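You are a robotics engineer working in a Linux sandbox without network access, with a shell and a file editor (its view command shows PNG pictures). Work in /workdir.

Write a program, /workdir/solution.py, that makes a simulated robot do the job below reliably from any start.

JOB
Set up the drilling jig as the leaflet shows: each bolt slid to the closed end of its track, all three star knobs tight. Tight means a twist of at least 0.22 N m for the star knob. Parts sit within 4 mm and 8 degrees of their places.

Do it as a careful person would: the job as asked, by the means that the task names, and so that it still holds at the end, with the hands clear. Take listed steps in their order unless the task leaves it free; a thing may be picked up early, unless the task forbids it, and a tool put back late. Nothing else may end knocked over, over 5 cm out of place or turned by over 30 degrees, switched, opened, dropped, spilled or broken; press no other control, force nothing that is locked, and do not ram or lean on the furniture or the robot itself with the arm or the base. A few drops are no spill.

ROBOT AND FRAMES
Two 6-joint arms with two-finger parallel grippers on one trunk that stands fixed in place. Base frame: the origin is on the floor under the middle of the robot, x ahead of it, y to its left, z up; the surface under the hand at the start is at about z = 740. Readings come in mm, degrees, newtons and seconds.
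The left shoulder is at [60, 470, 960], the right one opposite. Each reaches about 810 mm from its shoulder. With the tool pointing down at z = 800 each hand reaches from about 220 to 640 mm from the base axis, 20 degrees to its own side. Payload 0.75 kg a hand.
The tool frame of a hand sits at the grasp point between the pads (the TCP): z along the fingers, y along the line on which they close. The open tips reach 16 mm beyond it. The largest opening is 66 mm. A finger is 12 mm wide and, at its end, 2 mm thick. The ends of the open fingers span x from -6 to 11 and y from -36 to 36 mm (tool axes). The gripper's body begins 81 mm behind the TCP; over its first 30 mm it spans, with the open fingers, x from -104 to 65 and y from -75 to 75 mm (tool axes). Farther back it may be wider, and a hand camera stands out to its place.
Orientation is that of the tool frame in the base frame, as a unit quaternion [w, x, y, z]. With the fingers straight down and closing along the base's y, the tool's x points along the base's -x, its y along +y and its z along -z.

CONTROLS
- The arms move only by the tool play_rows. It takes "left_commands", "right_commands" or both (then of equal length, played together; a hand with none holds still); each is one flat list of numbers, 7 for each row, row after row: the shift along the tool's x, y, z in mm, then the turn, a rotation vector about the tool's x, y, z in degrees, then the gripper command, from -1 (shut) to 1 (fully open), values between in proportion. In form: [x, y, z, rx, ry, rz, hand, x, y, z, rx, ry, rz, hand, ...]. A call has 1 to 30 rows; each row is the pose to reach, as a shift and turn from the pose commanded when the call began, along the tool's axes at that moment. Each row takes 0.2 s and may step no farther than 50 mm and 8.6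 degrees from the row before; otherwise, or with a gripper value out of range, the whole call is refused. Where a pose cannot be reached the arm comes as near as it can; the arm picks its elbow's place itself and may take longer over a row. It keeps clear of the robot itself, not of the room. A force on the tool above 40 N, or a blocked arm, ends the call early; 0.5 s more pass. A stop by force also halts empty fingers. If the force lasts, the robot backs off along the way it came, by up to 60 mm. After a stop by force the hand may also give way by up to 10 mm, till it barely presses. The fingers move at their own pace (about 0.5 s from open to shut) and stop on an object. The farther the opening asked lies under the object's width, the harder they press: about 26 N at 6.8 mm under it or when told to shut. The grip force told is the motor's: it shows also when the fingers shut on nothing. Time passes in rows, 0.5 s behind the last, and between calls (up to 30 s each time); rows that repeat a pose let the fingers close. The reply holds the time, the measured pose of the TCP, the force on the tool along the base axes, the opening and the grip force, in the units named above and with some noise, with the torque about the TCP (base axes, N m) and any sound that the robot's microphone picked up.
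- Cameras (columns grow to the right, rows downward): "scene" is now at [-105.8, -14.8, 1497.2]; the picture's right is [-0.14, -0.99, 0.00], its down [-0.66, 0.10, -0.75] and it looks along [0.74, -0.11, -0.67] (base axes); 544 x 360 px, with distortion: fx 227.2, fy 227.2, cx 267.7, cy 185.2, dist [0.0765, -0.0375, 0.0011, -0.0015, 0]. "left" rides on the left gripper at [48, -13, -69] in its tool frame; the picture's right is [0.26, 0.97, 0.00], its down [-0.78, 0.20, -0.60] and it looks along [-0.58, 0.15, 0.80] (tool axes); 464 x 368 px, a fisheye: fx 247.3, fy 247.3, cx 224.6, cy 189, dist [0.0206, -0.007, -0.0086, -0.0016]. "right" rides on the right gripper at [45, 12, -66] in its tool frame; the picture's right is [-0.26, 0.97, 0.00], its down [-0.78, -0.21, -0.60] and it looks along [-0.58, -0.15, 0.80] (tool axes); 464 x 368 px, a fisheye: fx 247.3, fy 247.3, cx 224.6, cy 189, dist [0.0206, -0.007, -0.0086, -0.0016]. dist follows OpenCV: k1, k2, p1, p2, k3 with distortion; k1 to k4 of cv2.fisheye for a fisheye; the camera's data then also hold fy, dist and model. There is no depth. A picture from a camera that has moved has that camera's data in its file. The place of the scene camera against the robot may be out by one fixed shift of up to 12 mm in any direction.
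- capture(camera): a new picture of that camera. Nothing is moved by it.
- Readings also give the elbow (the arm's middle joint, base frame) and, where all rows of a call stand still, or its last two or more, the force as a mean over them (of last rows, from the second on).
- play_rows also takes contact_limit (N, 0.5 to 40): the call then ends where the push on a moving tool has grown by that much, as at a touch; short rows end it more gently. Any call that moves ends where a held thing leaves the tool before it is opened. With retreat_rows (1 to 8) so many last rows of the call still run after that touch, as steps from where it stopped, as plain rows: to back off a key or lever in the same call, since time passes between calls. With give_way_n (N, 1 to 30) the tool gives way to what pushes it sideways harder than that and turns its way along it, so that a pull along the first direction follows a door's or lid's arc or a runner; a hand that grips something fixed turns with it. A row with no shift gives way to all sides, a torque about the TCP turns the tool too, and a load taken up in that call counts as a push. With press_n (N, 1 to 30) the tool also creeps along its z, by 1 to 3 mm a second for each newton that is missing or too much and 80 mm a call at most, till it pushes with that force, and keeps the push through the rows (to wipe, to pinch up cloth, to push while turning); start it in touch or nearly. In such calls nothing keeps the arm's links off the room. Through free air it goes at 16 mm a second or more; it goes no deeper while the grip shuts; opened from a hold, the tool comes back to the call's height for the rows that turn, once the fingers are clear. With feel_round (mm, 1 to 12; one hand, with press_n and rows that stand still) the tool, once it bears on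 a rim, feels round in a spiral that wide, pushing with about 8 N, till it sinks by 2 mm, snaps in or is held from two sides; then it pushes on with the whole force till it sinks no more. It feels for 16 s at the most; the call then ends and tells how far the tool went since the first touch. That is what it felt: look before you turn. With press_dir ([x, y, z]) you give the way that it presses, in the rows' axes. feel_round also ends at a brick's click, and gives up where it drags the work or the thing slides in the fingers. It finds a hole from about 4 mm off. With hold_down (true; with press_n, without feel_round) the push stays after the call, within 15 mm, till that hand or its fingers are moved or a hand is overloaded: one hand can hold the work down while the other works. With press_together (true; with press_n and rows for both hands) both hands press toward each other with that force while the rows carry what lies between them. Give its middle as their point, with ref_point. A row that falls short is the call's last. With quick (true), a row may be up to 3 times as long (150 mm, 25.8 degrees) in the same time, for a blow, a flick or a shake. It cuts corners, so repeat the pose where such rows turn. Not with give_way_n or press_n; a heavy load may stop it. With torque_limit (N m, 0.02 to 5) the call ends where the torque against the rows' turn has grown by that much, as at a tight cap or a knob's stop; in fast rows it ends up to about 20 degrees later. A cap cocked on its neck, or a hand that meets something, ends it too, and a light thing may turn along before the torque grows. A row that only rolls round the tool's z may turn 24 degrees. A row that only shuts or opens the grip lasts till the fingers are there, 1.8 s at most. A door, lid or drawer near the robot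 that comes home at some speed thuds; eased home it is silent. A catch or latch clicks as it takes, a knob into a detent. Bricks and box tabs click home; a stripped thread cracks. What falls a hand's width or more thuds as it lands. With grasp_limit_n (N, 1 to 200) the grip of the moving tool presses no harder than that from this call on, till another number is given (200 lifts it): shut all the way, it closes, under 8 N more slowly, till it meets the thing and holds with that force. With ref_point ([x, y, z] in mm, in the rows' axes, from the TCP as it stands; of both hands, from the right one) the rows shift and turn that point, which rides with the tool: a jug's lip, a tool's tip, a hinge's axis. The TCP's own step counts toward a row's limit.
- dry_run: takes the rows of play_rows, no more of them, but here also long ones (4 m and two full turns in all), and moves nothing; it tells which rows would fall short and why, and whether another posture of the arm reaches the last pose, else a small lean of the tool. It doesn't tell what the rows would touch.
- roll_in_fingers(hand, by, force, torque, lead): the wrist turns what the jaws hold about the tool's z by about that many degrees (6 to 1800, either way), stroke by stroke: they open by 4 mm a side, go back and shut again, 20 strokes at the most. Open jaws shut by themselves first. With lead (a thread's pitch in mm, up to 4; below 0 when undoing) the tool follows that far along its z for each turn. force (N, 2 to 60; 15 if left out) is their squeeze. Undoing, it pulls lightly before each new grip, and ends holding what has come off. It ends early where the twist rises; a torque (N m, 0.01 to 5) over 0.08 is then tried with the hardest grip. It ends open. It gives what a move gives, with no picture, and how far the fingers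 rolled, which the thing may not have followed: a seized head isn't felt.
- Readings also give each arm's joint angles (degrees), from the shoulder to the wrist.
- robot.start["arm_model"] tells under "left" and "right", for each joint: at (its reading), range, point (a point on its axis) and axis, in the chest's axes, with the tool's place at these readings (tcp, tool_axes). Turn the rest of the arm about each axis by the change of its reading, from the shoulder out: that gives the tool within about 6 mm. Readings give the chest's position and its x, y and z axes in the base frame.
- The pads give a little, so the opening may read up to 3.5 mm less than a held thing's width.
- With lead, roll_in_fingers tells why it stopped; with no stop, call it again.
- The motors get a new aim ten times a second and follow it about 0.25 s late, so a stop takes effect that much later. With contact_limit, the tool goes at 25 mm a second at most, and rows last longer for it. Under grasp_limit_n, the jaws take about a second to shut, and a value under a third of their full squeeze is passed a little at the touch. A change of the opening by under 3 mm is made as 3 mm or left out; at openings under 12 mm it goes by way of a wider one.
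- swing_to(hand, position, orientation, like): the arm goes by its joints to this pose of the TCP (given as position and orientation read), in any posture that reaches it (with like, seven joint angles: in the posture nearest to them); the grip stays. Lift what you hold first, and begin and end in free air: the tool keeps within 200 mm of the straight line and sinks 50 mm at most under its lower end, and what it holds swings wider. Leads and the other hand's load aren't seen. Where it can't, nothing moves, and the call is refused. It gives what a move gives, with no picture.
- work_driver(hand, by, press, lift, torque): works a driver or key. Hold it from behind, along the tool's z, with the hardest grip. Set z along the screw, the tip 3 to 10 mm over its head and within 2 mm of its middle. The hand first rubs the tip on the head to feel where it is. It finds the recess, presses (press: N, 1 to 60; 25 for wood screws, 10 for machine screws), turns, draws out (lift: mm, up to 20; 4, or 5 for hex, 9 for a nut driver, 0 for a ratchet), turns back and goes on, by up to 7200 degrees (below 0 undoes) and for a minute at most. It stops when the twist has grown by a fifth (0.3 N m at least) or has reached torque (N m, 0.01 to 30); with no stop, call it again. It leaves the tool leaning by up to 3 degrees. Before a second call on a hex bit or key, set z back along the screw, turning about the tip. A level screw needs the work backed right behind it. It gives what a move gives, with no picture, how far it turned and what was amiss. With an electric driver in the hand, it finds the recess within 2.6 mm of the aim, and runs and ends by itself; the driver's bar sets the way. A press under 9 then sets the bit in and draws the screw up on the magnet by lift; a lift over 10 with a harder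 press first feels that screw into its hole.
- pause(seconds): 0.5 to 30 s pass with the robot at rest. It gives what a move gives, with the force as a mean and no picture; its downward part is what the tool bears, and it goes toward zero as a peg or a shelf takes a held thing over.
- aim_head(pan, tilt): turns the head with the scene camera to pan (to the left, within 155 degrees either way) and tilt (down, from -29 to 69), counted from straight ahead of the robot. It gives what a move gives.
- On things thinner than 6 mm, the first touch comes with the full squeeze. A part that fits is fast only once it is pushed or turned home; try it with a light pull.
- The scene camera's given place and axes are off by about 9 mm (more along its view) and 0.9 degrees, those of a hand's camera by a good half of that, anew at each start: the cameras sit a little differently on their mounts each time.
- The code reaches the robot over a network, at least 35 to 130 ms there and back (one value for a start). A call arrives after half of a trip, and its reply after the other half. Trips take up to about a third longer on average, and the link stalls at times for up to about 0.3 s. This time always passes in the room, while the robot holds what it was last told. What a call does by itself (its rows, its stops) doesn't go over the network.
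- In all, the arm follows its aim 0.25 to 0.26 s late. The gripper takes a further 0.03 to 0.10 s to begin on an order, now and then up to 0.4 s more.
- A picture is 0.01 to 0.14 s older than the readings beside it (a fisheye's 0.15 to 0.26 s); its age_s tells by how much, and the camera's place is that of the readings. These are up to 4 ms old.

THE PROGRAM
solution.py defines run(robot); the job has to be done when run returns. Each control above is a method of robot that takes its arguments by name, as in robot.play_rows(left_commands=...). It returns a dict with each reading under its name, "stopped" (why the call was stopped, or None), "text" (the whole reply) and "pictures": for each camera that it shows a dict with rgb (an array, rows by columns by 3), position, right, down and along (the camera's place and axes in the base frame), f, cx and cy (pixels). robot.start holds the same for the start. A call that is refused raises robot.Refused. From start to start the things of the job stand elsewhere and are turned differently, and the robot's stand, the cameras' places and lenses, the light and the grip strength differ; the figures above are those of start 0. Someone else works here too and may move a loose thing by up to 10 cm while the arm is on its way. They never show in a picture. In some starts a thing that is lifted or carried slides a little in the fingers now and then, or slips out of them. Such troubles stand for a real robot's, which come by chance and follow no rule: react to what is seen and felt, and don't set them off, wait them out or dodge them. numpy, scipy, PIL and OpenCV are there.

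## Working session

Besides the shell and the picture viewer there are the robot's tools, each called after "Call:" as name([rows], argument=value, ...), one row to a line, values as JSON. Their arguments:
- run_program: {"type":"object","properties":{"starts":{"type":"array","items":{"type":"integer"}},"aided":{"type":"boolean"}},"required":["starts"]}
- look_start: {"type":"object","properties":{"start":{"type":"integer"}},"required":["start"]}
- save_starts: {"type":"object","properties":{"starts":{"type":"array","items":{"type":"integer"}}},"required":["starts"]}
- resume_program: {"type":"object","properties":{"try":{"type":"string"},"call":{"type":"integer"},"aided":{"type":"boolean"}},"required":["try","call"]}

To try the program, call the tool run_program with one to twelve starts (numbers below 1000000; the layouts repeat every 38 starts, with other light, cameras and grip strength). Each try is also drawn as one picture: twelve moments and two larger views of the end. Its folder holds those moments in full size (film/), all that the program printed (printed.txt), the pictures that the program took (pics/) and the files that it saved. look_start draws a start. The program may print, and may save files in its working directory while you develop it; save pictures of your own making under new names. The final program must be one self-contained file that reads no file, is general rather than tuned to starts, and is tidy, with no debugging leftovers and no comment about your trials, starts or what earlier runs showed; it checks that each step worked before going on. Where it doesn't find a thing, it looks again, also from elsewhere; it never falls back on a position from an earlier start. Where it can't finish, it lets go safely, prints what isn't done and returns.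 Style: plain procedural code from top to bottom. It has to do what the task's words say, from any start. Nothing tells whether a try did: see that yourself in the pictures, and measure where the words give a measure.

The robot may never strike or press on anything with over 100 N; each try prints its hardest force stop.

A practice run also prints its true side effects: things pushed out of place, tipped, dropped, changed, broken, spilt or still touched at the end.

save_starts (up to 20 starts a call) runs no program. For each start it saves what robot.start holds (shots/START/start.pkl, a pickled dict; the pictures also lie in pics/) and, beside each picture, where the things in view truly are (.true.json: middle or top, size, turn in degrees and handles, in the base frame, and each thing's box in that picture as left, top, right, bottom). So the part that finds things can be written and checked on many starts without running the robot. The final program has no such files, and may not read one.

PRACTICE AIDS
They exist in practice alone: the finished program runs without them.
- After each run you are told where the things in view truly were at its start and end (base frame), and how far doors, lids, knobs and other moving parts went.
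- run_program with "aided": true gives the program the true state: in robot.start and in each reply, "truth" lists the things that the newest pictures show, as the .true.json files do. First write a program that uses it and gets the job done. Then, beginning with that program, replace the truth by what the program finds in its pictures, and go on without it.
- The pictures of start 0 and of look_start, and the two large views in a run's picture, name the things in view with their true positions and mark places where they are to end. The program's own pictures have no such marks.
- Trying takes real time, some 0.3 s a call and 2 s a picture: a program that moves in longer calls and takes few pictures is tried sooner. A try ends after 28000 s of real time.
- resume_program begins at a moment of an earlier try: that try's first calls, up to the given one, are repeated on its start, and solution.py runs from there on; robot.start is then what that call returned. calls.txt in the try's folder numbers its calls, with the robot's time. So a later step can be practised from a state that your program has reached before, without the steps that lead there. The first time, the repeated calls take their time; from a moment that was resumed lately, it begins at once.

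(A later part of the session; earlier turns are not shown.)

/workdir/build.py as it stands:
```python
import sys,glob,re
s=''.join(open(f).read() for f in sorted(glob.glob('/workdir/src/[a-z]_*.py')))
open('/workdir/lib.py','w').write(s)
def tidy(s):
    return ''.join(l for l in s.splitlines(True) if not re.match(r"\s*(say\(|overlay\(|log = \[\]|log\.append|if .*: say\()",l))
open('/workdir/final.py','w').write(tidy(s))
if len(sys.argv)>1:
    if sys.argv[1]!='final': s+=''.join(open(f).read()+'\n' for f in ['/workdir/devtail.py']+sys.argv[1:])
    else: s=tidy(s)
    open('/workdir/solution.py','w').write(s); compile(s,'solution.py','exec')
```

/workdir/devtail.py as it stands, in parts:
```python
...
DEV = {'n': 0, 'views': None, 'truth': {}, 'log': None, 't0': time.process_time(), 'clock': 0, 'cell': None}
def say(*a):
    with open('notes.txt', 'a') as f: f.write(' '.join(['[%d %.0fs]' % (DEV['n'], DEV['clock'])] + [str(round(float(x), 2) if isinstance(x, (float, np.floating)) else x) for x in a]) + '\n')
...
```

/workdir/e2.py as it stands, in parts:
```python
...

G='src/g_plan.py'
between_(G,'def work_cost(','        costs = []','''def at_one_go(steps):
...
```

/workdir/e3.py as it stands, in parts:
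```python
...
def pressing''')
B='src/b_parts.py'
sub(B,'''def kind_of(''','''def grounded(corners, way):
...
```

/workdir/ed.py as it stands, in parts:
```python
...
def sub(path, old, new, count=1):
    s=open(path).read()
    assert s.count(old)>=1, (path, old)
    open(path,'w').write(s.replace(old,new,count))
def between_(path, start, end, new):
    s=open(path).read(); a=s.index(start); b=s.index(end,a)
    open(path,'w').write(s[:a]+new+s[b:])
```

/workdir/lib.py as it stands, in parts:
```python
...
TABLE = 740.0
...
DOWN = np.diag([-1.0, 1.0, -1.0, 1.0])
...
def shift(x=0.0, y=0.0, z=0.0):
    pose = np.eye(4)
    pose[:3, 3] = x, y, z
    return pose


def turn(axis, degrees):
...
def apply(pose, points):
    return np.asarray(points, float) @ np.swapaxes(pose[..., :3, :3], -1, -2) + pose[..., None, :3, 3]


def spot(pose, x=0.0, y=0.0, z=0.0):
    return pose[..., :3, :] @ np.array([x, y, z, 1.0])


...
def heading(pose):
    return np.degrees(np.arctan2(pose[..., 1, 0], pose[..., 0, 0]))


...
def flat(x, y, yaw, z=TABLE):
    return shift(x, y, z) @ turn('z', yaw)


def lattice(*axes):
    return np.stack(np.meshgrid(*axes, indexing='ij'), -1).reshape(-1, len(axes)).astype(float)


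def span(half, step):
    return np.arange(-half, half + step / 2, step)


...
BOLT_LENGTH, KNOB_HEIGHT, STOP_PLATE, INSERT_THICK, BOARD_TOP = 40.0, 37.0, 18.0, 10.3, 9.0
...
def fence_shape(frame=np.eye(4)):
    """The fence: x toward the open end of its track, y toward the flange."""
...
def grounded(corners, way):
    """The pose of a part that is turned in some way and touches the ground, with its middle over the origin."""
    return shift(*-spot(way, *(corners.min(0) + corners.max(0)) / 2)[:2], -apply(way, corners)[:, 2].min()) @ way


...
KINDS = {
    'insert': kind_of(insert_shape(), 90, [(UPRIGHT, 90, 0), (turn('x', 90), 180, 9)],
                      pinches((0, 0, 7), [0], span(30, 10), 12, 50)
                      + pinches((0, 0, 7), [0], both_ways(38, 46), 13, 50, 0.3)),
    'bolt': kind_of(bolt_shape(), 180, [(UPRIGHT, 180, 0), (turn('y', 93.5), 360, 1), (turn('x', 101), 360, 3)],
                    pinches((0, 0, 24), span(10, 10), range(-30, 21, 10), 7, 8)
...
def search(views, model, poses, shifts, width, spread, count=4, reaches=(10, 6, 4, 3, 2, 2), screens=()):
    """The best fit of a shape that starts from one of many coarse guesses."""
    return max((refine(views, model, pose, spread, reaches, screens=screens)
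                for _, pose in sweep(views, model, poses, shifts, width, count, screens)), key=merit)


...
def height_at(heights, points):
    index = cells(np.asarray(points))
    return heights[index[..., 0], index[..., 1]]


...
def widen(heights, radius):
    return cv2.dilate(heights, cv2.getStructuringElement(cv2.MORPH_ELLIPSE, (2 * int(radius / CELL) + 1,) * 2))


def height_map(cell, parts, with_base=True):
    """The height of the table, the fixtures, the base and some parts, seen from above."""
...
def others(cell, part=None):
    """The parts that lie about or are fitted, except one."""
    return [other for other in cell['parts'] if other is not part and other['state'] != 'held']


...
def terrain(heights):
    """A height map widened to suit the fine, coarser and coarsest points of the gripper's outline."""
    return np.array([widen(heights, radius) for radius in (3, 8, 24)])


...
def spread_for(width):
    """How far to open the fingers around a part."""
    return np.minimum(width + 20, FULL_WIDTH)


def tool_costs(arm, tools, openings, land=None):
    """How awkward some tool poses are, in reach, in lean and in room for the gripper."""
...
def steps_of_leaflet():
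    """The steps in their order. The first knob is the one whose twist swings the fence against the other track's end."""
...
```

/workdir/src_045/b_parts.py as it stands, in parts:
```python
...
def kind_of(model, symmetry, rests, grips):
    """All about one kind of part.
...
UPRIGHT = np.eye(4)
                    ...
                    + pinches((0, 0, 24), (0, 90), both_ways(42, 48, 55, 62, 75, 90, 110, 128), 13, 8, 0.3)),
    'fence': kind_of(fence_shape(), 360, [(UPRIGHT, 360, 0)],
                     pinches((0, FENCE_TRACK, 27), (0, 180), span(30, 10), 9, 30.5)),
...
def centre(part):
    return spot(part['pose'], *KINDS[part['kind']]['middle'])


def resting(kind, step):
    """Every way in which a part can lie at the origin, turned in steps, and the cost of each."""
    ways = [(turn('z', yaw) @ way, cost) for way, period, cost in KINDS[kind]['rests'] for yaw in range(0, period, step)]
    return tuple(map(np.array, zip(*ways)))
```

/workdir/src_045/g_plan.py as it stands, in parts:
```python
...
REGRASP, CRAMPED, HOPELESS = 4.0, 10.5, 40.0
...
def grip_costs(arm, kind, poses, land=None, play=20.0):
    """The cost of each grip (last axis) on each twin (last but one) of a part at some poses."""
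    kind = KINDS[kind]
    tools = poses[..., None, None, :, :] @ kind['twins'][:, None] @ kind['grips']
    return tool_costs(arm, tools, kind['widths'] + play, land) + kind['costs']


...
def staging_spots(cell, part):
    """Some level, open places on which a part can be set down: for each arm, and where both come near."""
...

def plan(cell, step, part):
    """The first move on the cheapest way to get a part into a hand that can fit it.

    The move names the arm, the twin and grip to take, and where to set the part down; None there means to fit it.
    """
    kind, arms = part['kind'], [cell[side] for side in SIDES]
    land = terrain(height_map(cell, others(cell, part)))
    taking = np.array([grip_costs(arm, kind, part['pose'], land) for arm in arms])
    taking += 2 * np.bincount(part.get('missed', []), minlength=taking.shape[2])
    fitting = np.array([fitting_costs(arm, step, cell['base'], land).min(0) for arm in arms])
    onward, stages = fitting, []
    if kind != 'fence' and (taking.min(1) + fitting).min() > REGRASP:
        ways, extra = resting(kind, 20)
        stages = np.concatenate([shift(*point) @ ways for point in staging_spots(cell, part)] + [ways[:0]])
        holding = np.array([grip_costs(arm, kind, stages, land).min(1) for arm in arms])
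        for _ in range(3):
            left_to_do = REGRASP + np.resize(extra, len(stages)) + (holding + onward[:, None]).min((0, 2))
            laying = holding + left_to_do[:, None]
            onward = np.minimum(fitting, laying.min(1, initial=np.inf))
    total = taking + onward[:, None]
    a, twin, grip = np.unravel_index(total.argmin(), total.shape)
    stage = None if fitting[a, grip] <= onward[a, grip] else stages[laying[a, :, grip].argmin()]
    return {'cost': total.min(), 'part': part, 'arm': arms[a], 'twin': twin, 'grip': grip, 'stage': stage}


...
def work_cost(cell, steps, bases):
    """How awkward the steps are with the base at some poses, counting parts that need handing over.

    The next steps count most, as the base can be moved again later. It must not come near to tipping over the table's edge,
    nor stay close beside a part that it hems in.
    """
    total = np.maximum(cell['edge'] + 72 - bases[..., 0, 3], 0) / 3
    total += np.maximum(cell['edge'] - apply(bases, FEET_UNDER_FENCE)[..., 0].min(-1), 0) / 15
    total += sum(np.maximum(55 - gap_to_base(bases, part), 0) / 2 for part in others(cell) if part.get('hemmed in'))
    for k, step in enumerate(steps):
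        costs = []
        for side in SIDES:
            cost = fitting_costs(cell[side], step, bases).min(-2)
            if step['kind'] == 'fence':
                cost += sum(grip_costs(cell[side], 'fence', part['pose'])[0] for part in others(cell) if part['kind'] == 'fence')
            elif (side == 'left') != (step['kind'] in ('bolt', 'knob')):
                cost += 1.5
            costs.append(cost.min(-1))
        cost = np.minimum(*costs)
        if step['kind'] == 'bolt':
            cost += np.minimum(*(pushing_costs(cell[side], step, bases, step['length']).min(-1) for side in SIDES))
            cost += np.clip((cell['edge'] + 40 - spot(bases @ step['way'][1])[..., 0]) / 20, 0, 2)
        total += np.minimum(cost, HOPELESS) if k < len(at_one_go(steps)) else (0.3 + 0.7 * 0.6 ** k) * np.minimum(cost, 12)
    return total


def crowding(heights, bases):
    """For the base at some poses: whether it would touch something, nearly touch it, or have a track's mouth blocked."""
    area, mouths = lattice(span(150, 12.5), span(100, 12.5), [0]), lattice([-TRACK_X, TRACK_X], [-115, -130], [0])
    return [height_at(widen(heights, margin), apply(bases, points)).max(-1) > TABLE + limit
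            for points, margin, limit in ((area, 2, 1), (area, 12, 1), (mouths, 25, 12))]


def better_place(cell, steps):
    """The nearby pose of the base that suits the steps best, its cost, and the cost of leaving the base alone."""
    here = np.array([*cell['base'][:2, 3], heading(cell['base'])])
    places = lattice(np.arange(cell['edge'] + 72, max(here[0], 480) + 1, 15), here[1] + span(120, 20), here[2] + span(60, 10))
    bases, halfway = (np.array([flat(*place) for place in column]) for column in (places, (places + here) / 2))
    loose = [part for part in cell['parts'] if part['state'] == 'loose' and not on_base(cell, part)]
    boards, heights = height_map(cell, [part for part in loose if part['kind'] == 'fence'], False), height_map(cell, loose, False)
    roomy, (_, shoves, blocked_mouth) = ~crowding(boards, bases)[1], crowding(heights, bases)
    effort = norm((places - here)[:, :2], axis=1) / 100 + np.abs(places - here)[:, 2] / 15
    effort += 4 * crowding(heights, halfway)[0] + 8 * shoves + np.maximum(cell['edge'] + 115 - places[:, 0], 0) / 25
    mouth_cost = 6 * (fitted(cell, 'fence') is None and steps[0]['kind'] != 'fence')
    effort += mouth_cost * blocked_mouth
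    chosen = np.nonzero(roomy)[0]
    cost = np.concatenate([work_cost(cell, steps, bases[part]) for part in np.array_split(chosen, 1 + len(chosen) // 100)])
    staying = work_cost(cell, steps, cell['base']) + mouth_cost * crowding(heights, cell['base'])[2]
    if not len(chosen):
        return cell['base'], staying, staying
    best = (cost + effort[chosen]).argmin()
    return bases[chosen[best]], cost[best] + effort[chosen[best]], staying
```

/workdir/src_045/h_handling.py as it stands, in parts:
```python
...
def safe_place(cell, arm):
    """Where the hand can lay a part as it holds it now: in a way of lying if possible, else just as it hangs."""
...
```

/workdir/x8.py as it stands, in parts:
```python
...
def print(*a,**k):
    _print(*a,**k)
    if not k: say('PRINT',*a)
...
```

View /workdir/tmp/a.png

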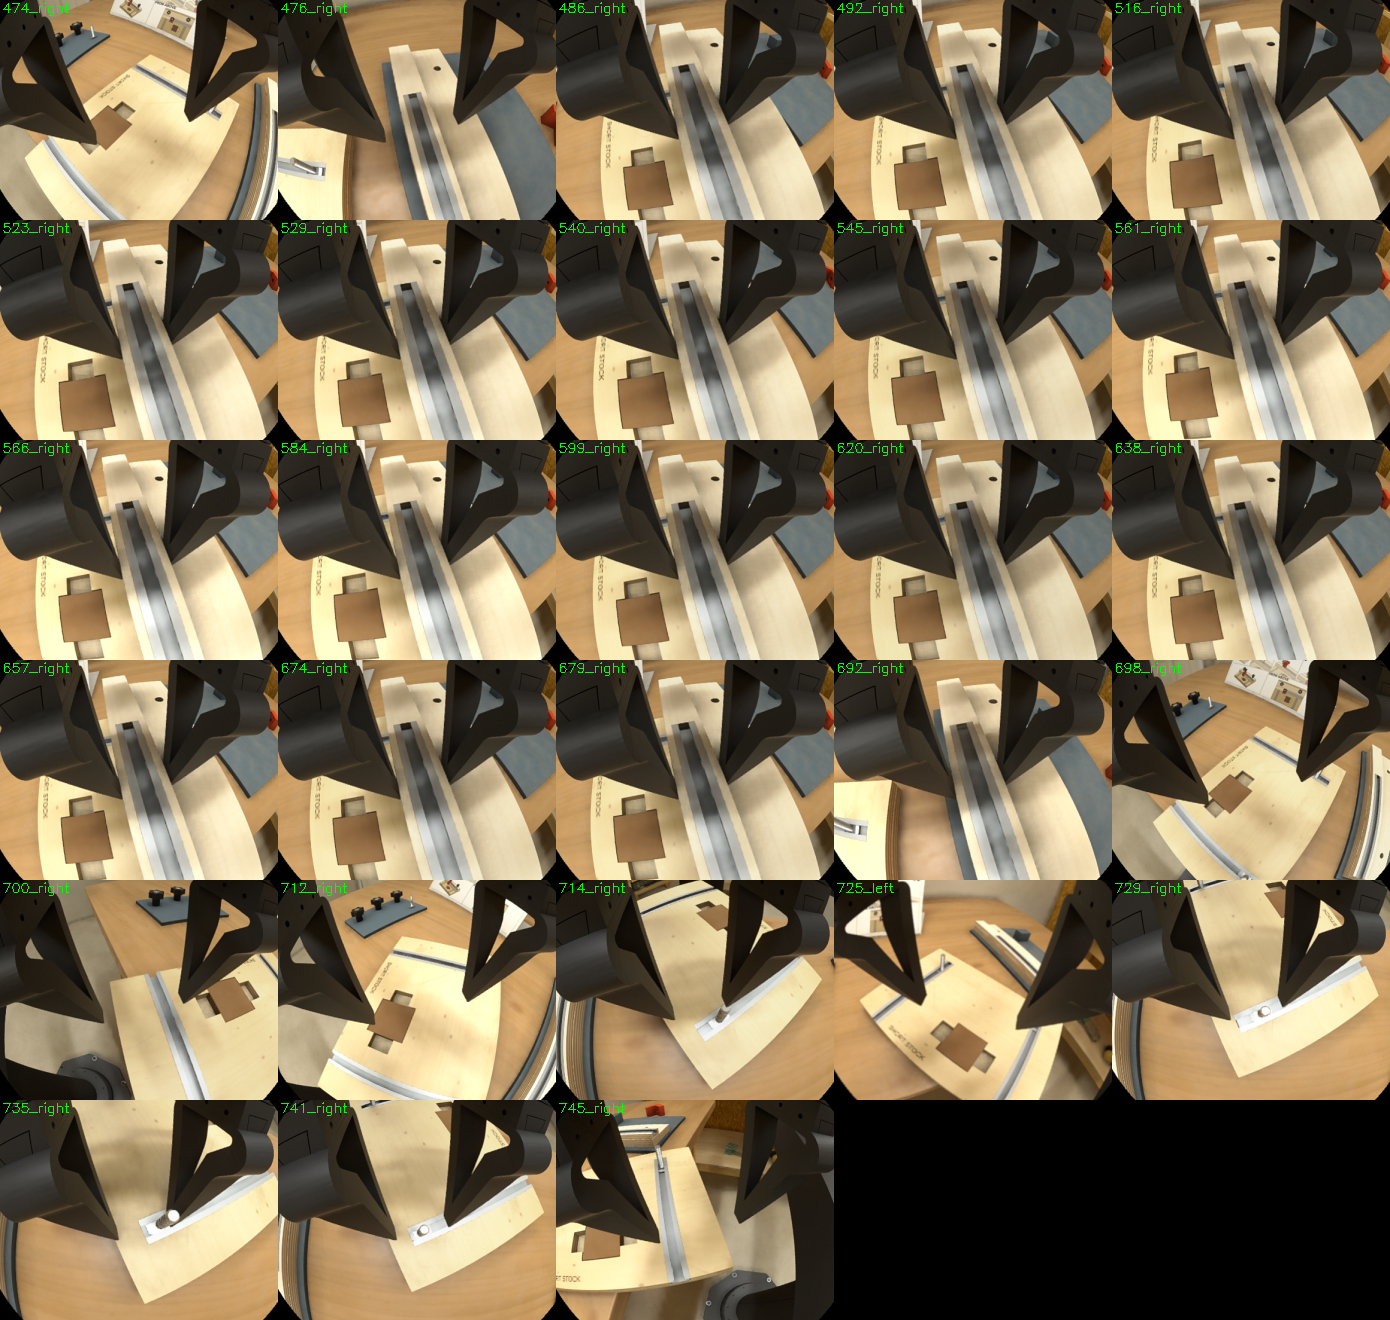

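```bash
cd /workdir && grep -n "home of the fence" src/*.py && grep -n "say(" src/g_plan.py src/i_base.py && python - <<'EOF'
from ed import sub
sub('src/b_parts.py',"kind_of(fence_shape(), 360, [(UPRIGHT, 360, 0)],","kind_of(fence_shape(), 360, [(UPRIGHT, 360, 6)],")
sub('src/g_plan.py','''def plan(cell, step, part):''','''def berths(cell, fence):
    """The poses in which the fence can be laid on its board or on the table."""
    heights = height_map(cell, others(cell, fence))
    places = lattice(np.arange(cell['edge'] + 70, 570, 25), span(450, 30), np.arange(0, 360, 20))
    poses = np.array([flat(*place) for place in places])
    outline = apply(poses, lattice(span(150, 12.5), span(40, 10), [0]))
    poses[:, 2, 3] = height_at(heights, apply(poses, lattice(span(50, 50), span(30, 30), [0]))).min(-1)
    level = height_at(widen(heights, 16), outline).max(-1) < np.minimum(poses[:, 2, 3], TABLE + BOARD_TOP) + 0.2
    return poses[level & (outline[..., 0].min(-1) > cell['edge'] - 20)]


def plan(cell, step, part):''')
sub('src/g_plan.py','''    if kind != 'fence' and (taking.min(1) + fitting).min() > REGRASP:
        ways, extra = resting(kind, 20)
        stages = np.concatenate([shift(*point) @ ways for point in staging_spots(cell, part)] + [ways[:0]])
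''','''    if (taking.min(1) + fitting).min() > REGRASP:
        ways, extra = resting(kind, 20)
        if kind == 'fence':
            stages = berths(cell, part)
            extra = extra[0] + norm(spot(stages) - centre(part), axis=1) / 100 + 2 * (stages[:, 2, 3] == TABLE)
        else:
            stages = np.concatenate([shift(*point) @ ways for point in staging_spots(cell, part)] + [ways[:0]])
''')
sub('src/g_plan.py','''                cost += sum(grip_costs(cell[side], 'fence', part['pose'])[0] for part in others(cell) if part['kind'] == 'fence')
''','''                taking = [grip_costs(cell[side], 'fence', part['pose'])[0] for part in others(cell) if part['kind'] == 'fence']
                cost += np.minimum(sum(taking), 14)
''')
sub('src/g_plan.py','''    bases, halfway = (np.array([flat(*place) for place in column]) for column in (places, (places + here) / 2))
''','''    *passing, bases = (np.array([flat(*place) for place in here + share * (places - here)]) for share in (0.25, 0.5, 0.75, 1))
''')
sub('src/g_plan.py','''    effort += 4 * crowding(heights, halfway)[0] + 8 * shoves + np.maximum(cell['edge'] + 115 - places[:, 0], 0) / 25
''','''    effort += 4 * crowding(heights, passing[1])[0] + 8 * shoves + np.maximum(cell['edge'] + 115 - places[:, 0], 0) / 25
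    effort += sum(np.dot([3, 1, 0], crowding(boards, poses)) for poses in passing)
''')
EOF
sed -n '/^def better_place/,$p' src/g_plan.py; sed -n '/^def set_down/,/^def fetch/p' src/h_handling.py; cat devtail.py | head -80; cat x8.py
```

```text
src/h_handling.py:161:        cell.setdefault('home of the fence', part['pose'])
src/h_handling.py:220:        return cell['home of the fence']
src/i_base.py:50:        say(' lag', lag)
def better_place(cell, steps):
    """The nearby pose of the base that suits the steps best, its cost, and the cost of leaving the base alone."""
    here = np.array([*cell['base'][:2, 3], heading(cell['base'])])
    places = lattice(np.arange(cell['edge'] + 72, max(here[0], 480) + 1, 15), here[1] + span(120, 20), here[2] + span(60, 10))
    *passing, bases = (np.array([flat(*place) for place in here + share * (places - here)]) for share in (0.25, 0.5, 0.75, 1))
    loose = [part for part in cell['parts'] if part['state'] == 'loose' and not on_base(cell, part)]
    boards, heights = height_map(cell, [part for part in loose if part['kind'] == 'fence'], False), height_map(cell, loose, False)
    roomy, (_, shoves, blocked_mouth) = ~crowding(boards, bases)[1], crowding(heights, bases)
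    effort = norm((places - here)[:, :2], axis=1) / 100 + np.abs(places - here)[:, 2] / 15
    effort += 4 * crowding(heights, passing[1])[0] + 8 * shoves + np.maximum(cell['edge'] + 115 - places[:, 0], 0) / 25
    effort += sum(np.dot([3, 1, 0], crowding(boards, poses)) for poses in passing)
    mouth_cost = 6 * (fitted(cell, 'fence') is None and steps[0]['kind'] != 'fence')
    effort += mouth_cost * blocked_mouth
    chosen = np.nonzero(roomy)[0]
    cost = np.concatenate([work_cost(cell, steps, bases[part]) for part in np.array_split(chosen, 1 + len(chosen) // 100)])
    staying = work_cost(cell, steps, cell['base']) + mouth_cost * crowding(heights, cell['base'])[2]
    if not len(chosen):
        return cell['base'], staying, staying
    best = (cost + effort[chosen]).argmin()
    return bases[chosen[best]], cost[best] + effort[chosen[best]], staying


def set_down(cell, arm, stage):
    """Lay the held part at a twin of a pose."""
    part = arm['load']
    twins = stage @ KINDS[part['kind']]['twins']
    tools = twins @ arm['grip']
    cramp = tool_costs(arm, tools, spread_for(arm['span']), terrain(height_map(cell, others(cell))))
    stage = twins[(np.minimum(cramp, 60) + np.minimum(strain(arm, tools), 99) + ((180 - tilt(tools)) / 15) ** 2).argmin()]
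    go(cell, arm, reachable(arm, shift(z=22) @ stage @ arm['grip']), rest=2)
    see_load(arm, snap(arm))
    try:
        glide(arm, reachable(arm, shift(z=-7) @ stage @ arm['grip']), step=5, rest=2, free=False)
    finally:
        let_go(arm, spread_for(arm['span']))
    part['pose'] = shift(*(centre(part) - spot(stage, *KINDS[part['kind']]['middle']))[:2]) @ stage


def safe_place(cell, arm):
    """Where the hand can lay a part as it holds it now: in a way of lying if possible, else just as it hangs."""
    part, model = arm['load'], KINDS[arm['load']['kind']]
    if part['kind'] == 'fence':
        return cell['home of the fence']
    ways, extra = resting(part['kind'], 20)
    hanging = [grounded(model['corners'], turn('z', yaw) @ DOWN @ inv(arm['grip'])) for yaw in range(0, 360, 30)]
    stages = np.concatenate([shift(*point) @ np.r_[ways, hanging] for point in staging_spots(cell, part)])
    tools, land = stages[:, None] @ model['twins'] @ arm['grip'], terrain(height_map(cell, others(cell)))
    cost = tool_costs(arm, tools, spread_for(arm['span']), land).min(1) + np.resize(np.r_[extra, np.full(12, 8)], len(stages))
    return stages[(cost + np.maximum(cell['edge'] + 100 - stages[:, 0, 3], 0) / 30).argmin()]


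def fetch(cell, step):


# ================= development hooks
import pickle, os, sys, time, json, traceback
np.set_printoptions(precision=1, suppress=True, linewidth=200)
DEV = {'n': 0, 'views': None, 'truth': {}, 'log': None, 't0': time.process_time(), 'clock': 0, 'cell': None}
def say(*a):
    with open('notes.txt', 'a') as f: f.write(' '.join(['[%d %.0fs]' % (DEV['n'], DEV['clock'])] + [str(round(float(x), 2) if isinstance(x, (float, np.floating)) else x) for x in a]) + '\n')
class Logged:
    def __init__(s, robot):
        s.r = robot; s.start = robot.start; s.Refused = robot.Refused
        DEV['log'] = open('log.pkl', 'wb'); DEV['views'] = open('views.pkl', 'wb'); DEV['last'] = robot.start
        DEV['truth'] = robot.start.get('truth')
    def __getattr__(s, name):
        def call(**k):
            DEV['n'] += 1
            r = getattr(s.r, name)(**k)
            if r.get('truth') is not None and name == 'capture': DEV['truth'] = r['truth']
            DEV['clock'] = r.get('clock', DEV['clock'])
            pickle.dump((DEV['n'], name, k, {a: b for a, b in r.items() if a != 'pictures'}), DEV['log']); DEV['log'].flush()
            if r.get('stopped') or r.get('heard'): say('  <%s>' % name, (r.get('stopped') or '').split(';')[0], r.get('heard') or '')
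            return r
        return call
def keep_view(view, **more):
    v = {k: x for k, x in view.items() if k not in ('slopes', 'tone', 'free', 'legible')}
    view['n'] = DEV['n']; v.update(more, n=DEV['n'], truth=DEV['truth'], tag=DEV.get('tag'))
    pickle.dump(v, DEV['views']); DEV['views'].flush()
    return view
_snap, _look_over = snap, look_over
def snap(arm): return keep_view(_snap(arm), side=arm['side'], mount=arm['mount'], width=arm['width'], errors=arm['errors'])
def look_over(cell): return keep_view(_look_over(cell), side='scene')
def strip(cell):
    robot = cell.pop('robot'); keep = {s: (cell[s].pop('robot'), cell[s].pop('reply')) for s in SIDES}
    steps = cell['steps']; cell['steps'] = [(t['part'], t['done']) for t in steps]
    data = pickle.dumps((DEV['n'], cell)); cell['steps'] = steps
    cell['robot'] = robot; cell.setdefault('vain drags',0)
    for s in SIDES: cell[s]['robot'], cell[s]['reply'] = keep[s]
    return data
def checkpoint(cell, name):
    open('ck_%s.pkl' % name, 'wb').write(strip(cell)); say('checkpoint', name, 'cpu %.0f' % (time.process_time() - DEV['t0']))
def restore(robot, path):
    DEV['n'], cell = pickle.load(open('/workdir/runs/' + path, 'rb')); cell['robot'] = robot
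    for side in SIDES: cell[side].update(robot=robot, reply=robot.start); cell[side].setdefault('adrift',False)
    steps = steps_of_leaflet()
    for t, (part, done) in zip(steps, cell['steps']): t.update(part=part, done=done)
    cell['steps'] = steps
    return cell
def overlay(view, kind, pose):
    with open('fits.pkl', 'ab') as f: pickle.dump((view['n'], kind, pose), f)
def spy(name, after=None, before=None):
    inner = globals()[name]
    def outer(*a, **k):
        memo = before(*a, **k) if before else None
        r = inner(*a, **k)
        if after: after(r, memo, *a, **k)
        return r
    globals()[name] = outer
def true_of(name, near):
    c = [t for t in DEV['truth'] or [] if t['name'] == name]
    return min(c, key=lambda t: norm(np.array(t['centre']) - near)) if c else None
NAMES = {'bolt': 'track bolt', 'knob': 'star knob', 'stop': 'fence stop', 'insert': 'backing insert', 'fence': 'jig fence'}
def _refine_spy(r, m, *a, **k): DEV['fit'] = r
spy('refine', _refine_spy)
def _b(r, m, cell, view): say(' base', gap(m, r), 'm', DEV['fit']['match']); overlay(view, 'base', r)
def _l(r, m, cell, view, part): say(' loose', part['kind'], r, centre(part), 'moved', gap(m, part['pose']), 'm', part['match'], 'tilt', tilt(part['pose'])); overlay(view, part['kind'], part['pose'])
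spy('see_loose', _l, lambda cell, view, part: part['pose'])
def _h(r, m, arm, view): say(' load', arm['load']['kind'], 'w', arm['width'], 'moved', gap(m, arm['grip']), 'm', DEV['fit']['match']); overlay(view, arm['load']['kind'], arm['load']['pose'])
spy('see_load', _h, lambda arm, view: arm['grip'])
def _t0(cell, move):
    t = move['part']['pose'] @ KINDS[move['part']['kind']]['twins'][move['twin']] @ KINDS[move['part']['kind']]['grips'][move['grip']]
    say('take', move['part']['kind'], move['arm']['side'], 'cost', move['cost'], 'grip', move['grip'], 'lean', 180 - tilt(t), 'to', None if move['stage'] is None else (spot(move['stage']), round(float(tilt(move['stage'])))))
spy('take', lambda r, m, cell, move: say(' took', r, 'w', move['arm']['width']), _t0)
spy('drag_base', lambda r, m, cell, t: say(' dragged to', spot(cell['base']), heading(cell['base'])), lambda cell, t: say('drag', spot(cell['base']), heading(cell['base']), '->', spot(t), heading(t)))
spy('better_place', lambda r, m, *a: say('place cost', r[1], 'staying', r[2]))
spy('gather', lambda r, m, cell, views: say('parts', ' '.join('%s %.2f' % (p['kind'][:2], p['match']) for p in cell['parts'])))
def rel_truth(cell):
    b=true_of('jig base',spot(cell['base']))
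    if not b: return
    for flip in (0,180):
        B=flat(*b['centre'][:2],b['yaw']+flip)
        if abs(wrap(heading(B)-heading(cell['base'])))<90: break
    say('   true',*['%s %s %d %d;'%(t['name'].split()[1],np.round(p).astype(int),round(wrap(t['yaw']-heading(B))),t['tilt']) for t in DEV['truth'] for p in [spot(inv(B),*t['centre'])] if t['name'] in NAMES.values() and abs(p[0])<170 and abs(p[1])<130])
def _d0(cell,step): checkpoint(cell,'%d'%DEV['n']); say('STEP',step['name'])
spy('do_step',lambda r,m,cell,step: rel_truth(cell),_d0)
def _f(r,m,cell,step): checkpoint(cell,'%d'%DEV['n'])
spy('fetch',_f)
def _su(r,m,cell,arm,step):
    tb=true_of('track bolt',spot(tool(arm))); tB=true_of('jig base',spot(cell['base']))
    if tb and tB: say(' yerr',wrap(tb['yaw']-tB['yaw']-heading(inv(cell['base'])@tool(arm)@inv(arm['grip'])),90),'tilt',tb['tilt'],'at',spot(inv(arm['grip']),z=15),'lean',180-tilt(tool(arm)),'elbow',arm['q'][2],'head',heading(inv(cell['base'])@tool(arm)))
spy('stand_up',_su)
_print=print
def print(*a,**k):
    _print(*a,**k)
    if not k: say('PRINT',*a)
_work=work
def work(cell,steps):
    cell['steps']=steps
    try: _work(cell,steps)
    except Trouble: raise
    except Exception: say('CRASH',traceback.format_exc()); raise
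    say('cpu',time.process_time()-DEV['t0'])
_run=run
def run(robot): _run(Logged(robot))
```

```bash
cd /workdir && python - <<'EOF'
from ed import sub,between_
between_('src/h_handling.py','def safe_place','def fetch','''def safe_place(cell, arm):
    """Where the hand can lay a part as it holds it now: in a way of lying if possible, else just as it hangs."""
    part, model = arm['load'], KINDS[arm['load']['kind']]
    if part['kind'] == 'fence':
        stages = np.r_[[cell['home of the fence']], berths(cell, part)]
        extra = norm(spot(stages) - spot(stages[0]), axis=1) / 20
    else:
        ways, extra = resting(part['kind'], 20)
        hanging = [grounded(model['corners'], turn('z', yaw) @ DOWN @ inv(arm['grip'])) for yaw in range(0, 360, 30)]
        stages = np.concatenate([shift(*point) @ np.r_[ways, hanging] for point in staging_spots(cell, part)])
        extra = np.resize(np.r_[extra, np.full(12, 8)], len(stages)) + np.maximum(cell['edge'] + 100 - stages[:, 0, 3], 0) / 30
    tools, land = stages[:, None] @ model['twins'] @ arm['grip'], terrain(height_map(cell, others(cell)))
    return stages[(tool_costs(arm, tools, spread_for(arm['span']), land).min(1) + extra).argmin()]


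''')
EOF
sed -n '/^def safe_place/,/^def fetch/p' src/h_handling.py; python build.py; ls runs/044_start115/ck_* | tr '\n' ' '; grep "STEP\|checkpoint\|drag\|place cost" runs/044_start115/notes.txt | head -40; for s in 1008 1011; do echo $((s%38)); done; ls -d runs/04[0-4]_start{20,58,96,134,23,61,99,137} 2>/dev/null
```

```text
def safe_place(cell, arm):
    """Where the hand can lay a part as it holds it now: in a way of lying if possible, else just as it hangs."""
    part, model = arm['load'], KINDS[arm['load']['kind']]
    if part['kind'] == 'fence':
        stages = np.r_[[cell['home of the fence']], berths(cell, part)]
        extra = norm(spot(stages) - spot(stages[0]), axis=1) / 20
    else:
        ways, extra = resting(part['kind'], 20)
        hanging = [grounded(model['corners'], turn('z', yaw) @ DOWN @ inv(arm['grip'])) for yaw in range(0, 360, 30)]
        stages = np.concatenate([shift(*point) @ np.r_[ways, hanging] for point in staging_spots(cell, part)])
        extra = np.resize(np.r_[extra, np.full(12, 8)], len(stages)) + np.maximum(cell['edge'] + 100 - stages[:, 0, 3], 0) / 30
    tools, land = stages[:, None] @ model['twins'] @ arm['grip'], terrain(height_map(cell, others(cell)))
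    return stages[(tool_costs(arm, tools, spread_for(arm['span']), land).min(1) + extra).argmin()]


def fetch(cell, step):
runs/044_start115/ck_123.pkl runs/044_start115/ck_130.pkl runs/044_start115/ck_188.pkl runs/044_start115/ck_194.pkl runs/044_start115/ck_254.pkl runs/044_start115/ck_260.pkl runs/044_start115/ck_292.pkl runs/044_start115/ck_316.pkl runs/044_start115/ck_401.pkl runs/044_start115/ck_407.pkl runs/044_start115/ck_498.pkl runs/044_start115/ck_504.pkl runs/044_start115/ck_565.pkl runs/044_start115/ck_588.pkl runs/044_start115/ck_619.pkl runs/044_start115/ck_629.pkl runs/044_start115/ck_70.pkl runs/044_start115/ck_92.pkl runs/044_start115/ck_99.pkl [52 116s] place cost 8.2 staying 32.14
[52 116s] drag [556.3  81.5 740. ] -90.09 -> [414.   81.5 740. ] -110.09
[70 154s]  dragged to [410.3  85.5 740. ] -108.5
[70 154s] place cost 5.94 staying 6.16
[70 154s] checkpoint 70 cpu 25
[70 154s] STEP the insert
[92 203s] place cost 5.93 staying 6.13
[92 203s] checkpoint 92 cpu 30
[92 203s] STEP the insert
[99 217s] checkpoint 99 cpu 30
[123 243s] checkpoint 123 cpu 31
[123 243s] STEP the first bolt
[130 257s] checkpoint 130 cpu 32
[188 327s] checkpoint 188 cpu 34
[188 327s] STEP the second bolt
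[194 338s] checkpoint 194 cpu 34
[254 418s] checkpoint 254 cpu 36
[254 418s] STEP the fence
[260 428s] checkpoint 260 cpu 36
[292 470s] checkpoint 292 cpu 38
[292 470s] STEP the first knob
[316 520s] checkpoint 316 cpu 42
[401 665s] checkpoint 401 cpu 49
[401 665s] STEP the second knob
[407 677s] checkpoint 407 cpu 50
[498 831s] checkpoint 498 cpu 63
[498 831s] STEP the third bolt
[504 842s] checkpoint 504 cpu 64
[565 932s] checkpoint 565 cpu 75
[565 932s] STEP the stop
[588 982s] checkpoint 588 cpu 76
[619 1019s] checkpoint 619 cpu 79
[619 1019s] STEP the third knob
[629 1034s] checkpoint 629 cpu 79
20
23
runs/040_start61
runs/042_start96
```

```bash
cd /workdir && cat > t70.py <<'EOF'
from off import *
import re,copy
def load(p):
    n,cell=pickle.load(open(p,'rb')); steps=steps_of_leaflet()
    for t,(part,done) in zip(steps,cell['steps']): t.update(part=part,done=done)
    return cell,steps
for d in sorted(glob.glob('runs/044_*'))+['runs/042_start96']:
    n=re.search(r'\[(\d+) \d+s\] STEP the fence',open(d+'/notes.txt').read()).group(1)
    for dx in (0,105,130):
        cell,steps=load(f'{d}/ck_{n}.pkl')
        f=[p for p in cell['parts'] if p['kind']=='fence'][0]
        M=shift(*centre(f))@shift(dx,-dx/5)@turn('z',-13*bool(dx))@shift(*-centre(f))
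        f['pose']=M@f['pose']; cell['fixtures']['fence board']=M@cell['fixtures']['fence board']
        t=time.time(); m=plan(cell,steps[3],f)
        print(d[-8:],dx,centre(f)[:2],'base',spot(cell['base'])[:2],round(heading(cell['base'])),'cost %.1f'%m['cost'],m['arm']['side'],m['grip'],None if m['stage'] is None else (spot(m['stage']),round(heading(m['stage']))),len(berths(cell,f)),'%.1fs'%(time.time()-t))
EOF
python t70.py
```

```text
start115 0 [ 501.1 -167.9] base [410.2  86.7] -109 cost 1.6 right 7 None 112 0.2s
start115 105 [ 606.1 -188.9] base [410.2  86.7] -109 cost 1.6 right 7 None 104 0.1s
start115 130 [ 631.1 -193.9] base [410.2  86.7] -109 cost 2.2 right 7 None 138 0.2s
start116 0 [ 548.  -269.7] base [461.6 -14.1] 104 cost 0.4 right 11 None 58 0.1s
start116 105 [ 653.  -290.7] base [461.6 -14.1] 104 cost 11.8 right 8 (array([ 562., -300.,  749.]), -160) 22 0.2s
start116 130 [ 678.  -295.7] base [461.6 -14.1] 104 cost 15.6 right 6 (array([ 437., -360.,  740.]), 80) 34 0.2s
start120 0 [ 503.4 -217. ] base [400.3  53.9] 80 cost 3.1 right 1 None 36 0.1s
start120 105 [ 608.4 -238. ] base [400.3  53.9] 80 cost 12.1 right 5 (array([ 514., -210.,  749.]), -20) 52 0.2s
start120 130 [ 633.4 -243. ] base [400.3  53.9] 80 cost 13.9 right 8 (array([ 539., -210.,  749.]), -20) 82 0.2s
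start123 0 [ 505.4 -314.8] base [388.  -18.4] -96 cost 0.2 right 9 None 294 0.2s
start123 105 [ 610.4 -335.8] base [388.  -18.4] -96 cost 0.5 right 4 None 252 0.1s
start123 130 [ 635.4 -340.8] base [388.  -18.4] -96 cost 0.5 right 4 None 238 0.1s
start124 0 [ 494.4 -224.7] base [386.   46.4] -124 cost 0.7 right 8 None 114 0.1s
start124 105 [ 599.4 -245.7] base [386.   46.4] -124 cost 0.7 right 8 None 92 0.2s
start124 130 [ 624.4 -250.7] base [386.   46.4] -124 cost 0.8 right 8 None 90 0.1s
start125 0 [ 507.7 -317.3] base [440.5 -62.6] 108 cost 0.0 right 10 None 230 0.1s
start125 105 [ 612.7 -338.3] base [440.5 -62.6] 108 cost 0.2 right 9 None 206 0.1s
start125 130 [ 637.7 -343.3] base [440.5 -62.6] 108 cost 0.6 right 4 None 208 0.1s
start130 0 [ 531.3 -228.4] base [397.2  13.4] -82 cost 1.5 right 4 None 46 0.1s
start130 105 [ 636.3 -249.4] base [397.2  13.4] -82 cost 12.1 right 11 (array([ 542., -240.,  749.]), -140) 56 0.2s
start130 130 [ 661.3 -254.4] base [397.2  13.4] -82 cost 13.1 right 1 (array([ 542., -240.,  749.]), 0) 60 0.2s
start133 0 [ 495.3 -221.7] base [397.9  63.5] 83 cost 1.3 right 1 None 102 0.1s
start133 105 [ 600.3 -242.7] base [397.9  63.5] 83 cost 11.7 right 4 (array([ 542., -240.,  749.]), 0) 92 0.2s
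start133 130 [ 625.3 -247.7] base [397.9  63.5] 83 cost 12.3 right 5 (array([ 517., -270.,  749.]), 0) 104 0.2s
start135 0 [ 475.9 -242.9] base [398.7  42.5] 80 cost 1.1 right 1 None 80 0.1s
start135 105 [ 580.9 -263.9] base [398.7  42.5] 80 cost 0.7 right 1 None 104 0.1s
start135 130 [ 605.9 -268.9] base [398.7  42.5] 80 cost 0.7 right 1 None 112 0.1s
start138 0 [ 482. -229.] base [415.5  52.1] -108 cost 1.4 right 5 None 42 0.1s
start138 105 [ 587. -250.] base [415.5  52.1] -108 cost 12.1 right 3 (array([ 517., -240.,  749.]), 0) 36 0.2s
start138 130 [ 612. -255.] base [415.5  52.1] -108 cost 15.7 right 2 (array([ 517., -450.,  740.]), -20) 66 0.2s
start139 0 [ 485.5 -319.4] base [401.6 -58.5] 104 cost 0.0 right 10 None 236 0.1s
start139 105 [ 590.5 -340.4] base [401.6 -58.5] 104 cost 0.0 right 10 None 276 0.1s
start139 130 [ 615.5 -345.4] base [401.6 -58.5] 104 cost 0.2 right 9 None 282 0.1s
start141 0 [ 522.6 -178.8] base [406.3  79.9] -110 cost 1.8 right 7 None 92 0.1s
start141 105 [ 627.6 -199.8] base [406.3  79.9] -110 cost 1.6 right 7 None 130 0.1s
start141 130 [ 652.6 -204.8] base [406.3  79.9] -110 cost 2.4 right 7 None 142 0.1s
_start96 0 [ 503.  -170.6] base [381.3  65.4] 82 cost 3.0 right 11 None 72 0.1s
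_start96 105 [ 608.  -191.6] base [381.3  65.4] 82 cost 12.6 right 5 (array([ 495., -240.,  749.]), 60) 92 0.2s
_start96 130 [ 633.  -196.6] base [381.3  65.4] 82 cost 13.4 right 6 (array([ 520., -240.,  749.]), -120) 110 0.2s
```

```bash
cd /workdir && cp x8.py x10.py && cat >> x10.py <<'EOF'
_plan=plan
def plan(cell,step,part):
    m=_plan(cell,step,part)
    if part['kind']=='fence' and m['stage'] is None and not DEV.get('forced') and int(cell['robot'].start['left_position'][0]*10)%3==0:
        B=berths(cell,part); arm=m['arm']
        if len(B):
            c=grip_costs(arm,'fence',B,terrain(height_map(cell,others(cell,part))))[:,0,m['grip']]
            far=norm(spot(B)-centre(part),axis=1); c=c+np.abs(far-70)/20
            if c.min()<5: DEV['forced']=True; m['stage']=B[c.argmin()]; say('FORCED regrasp')
    return m
EOF
python build.py x10.py
```

```text
(no output)
```

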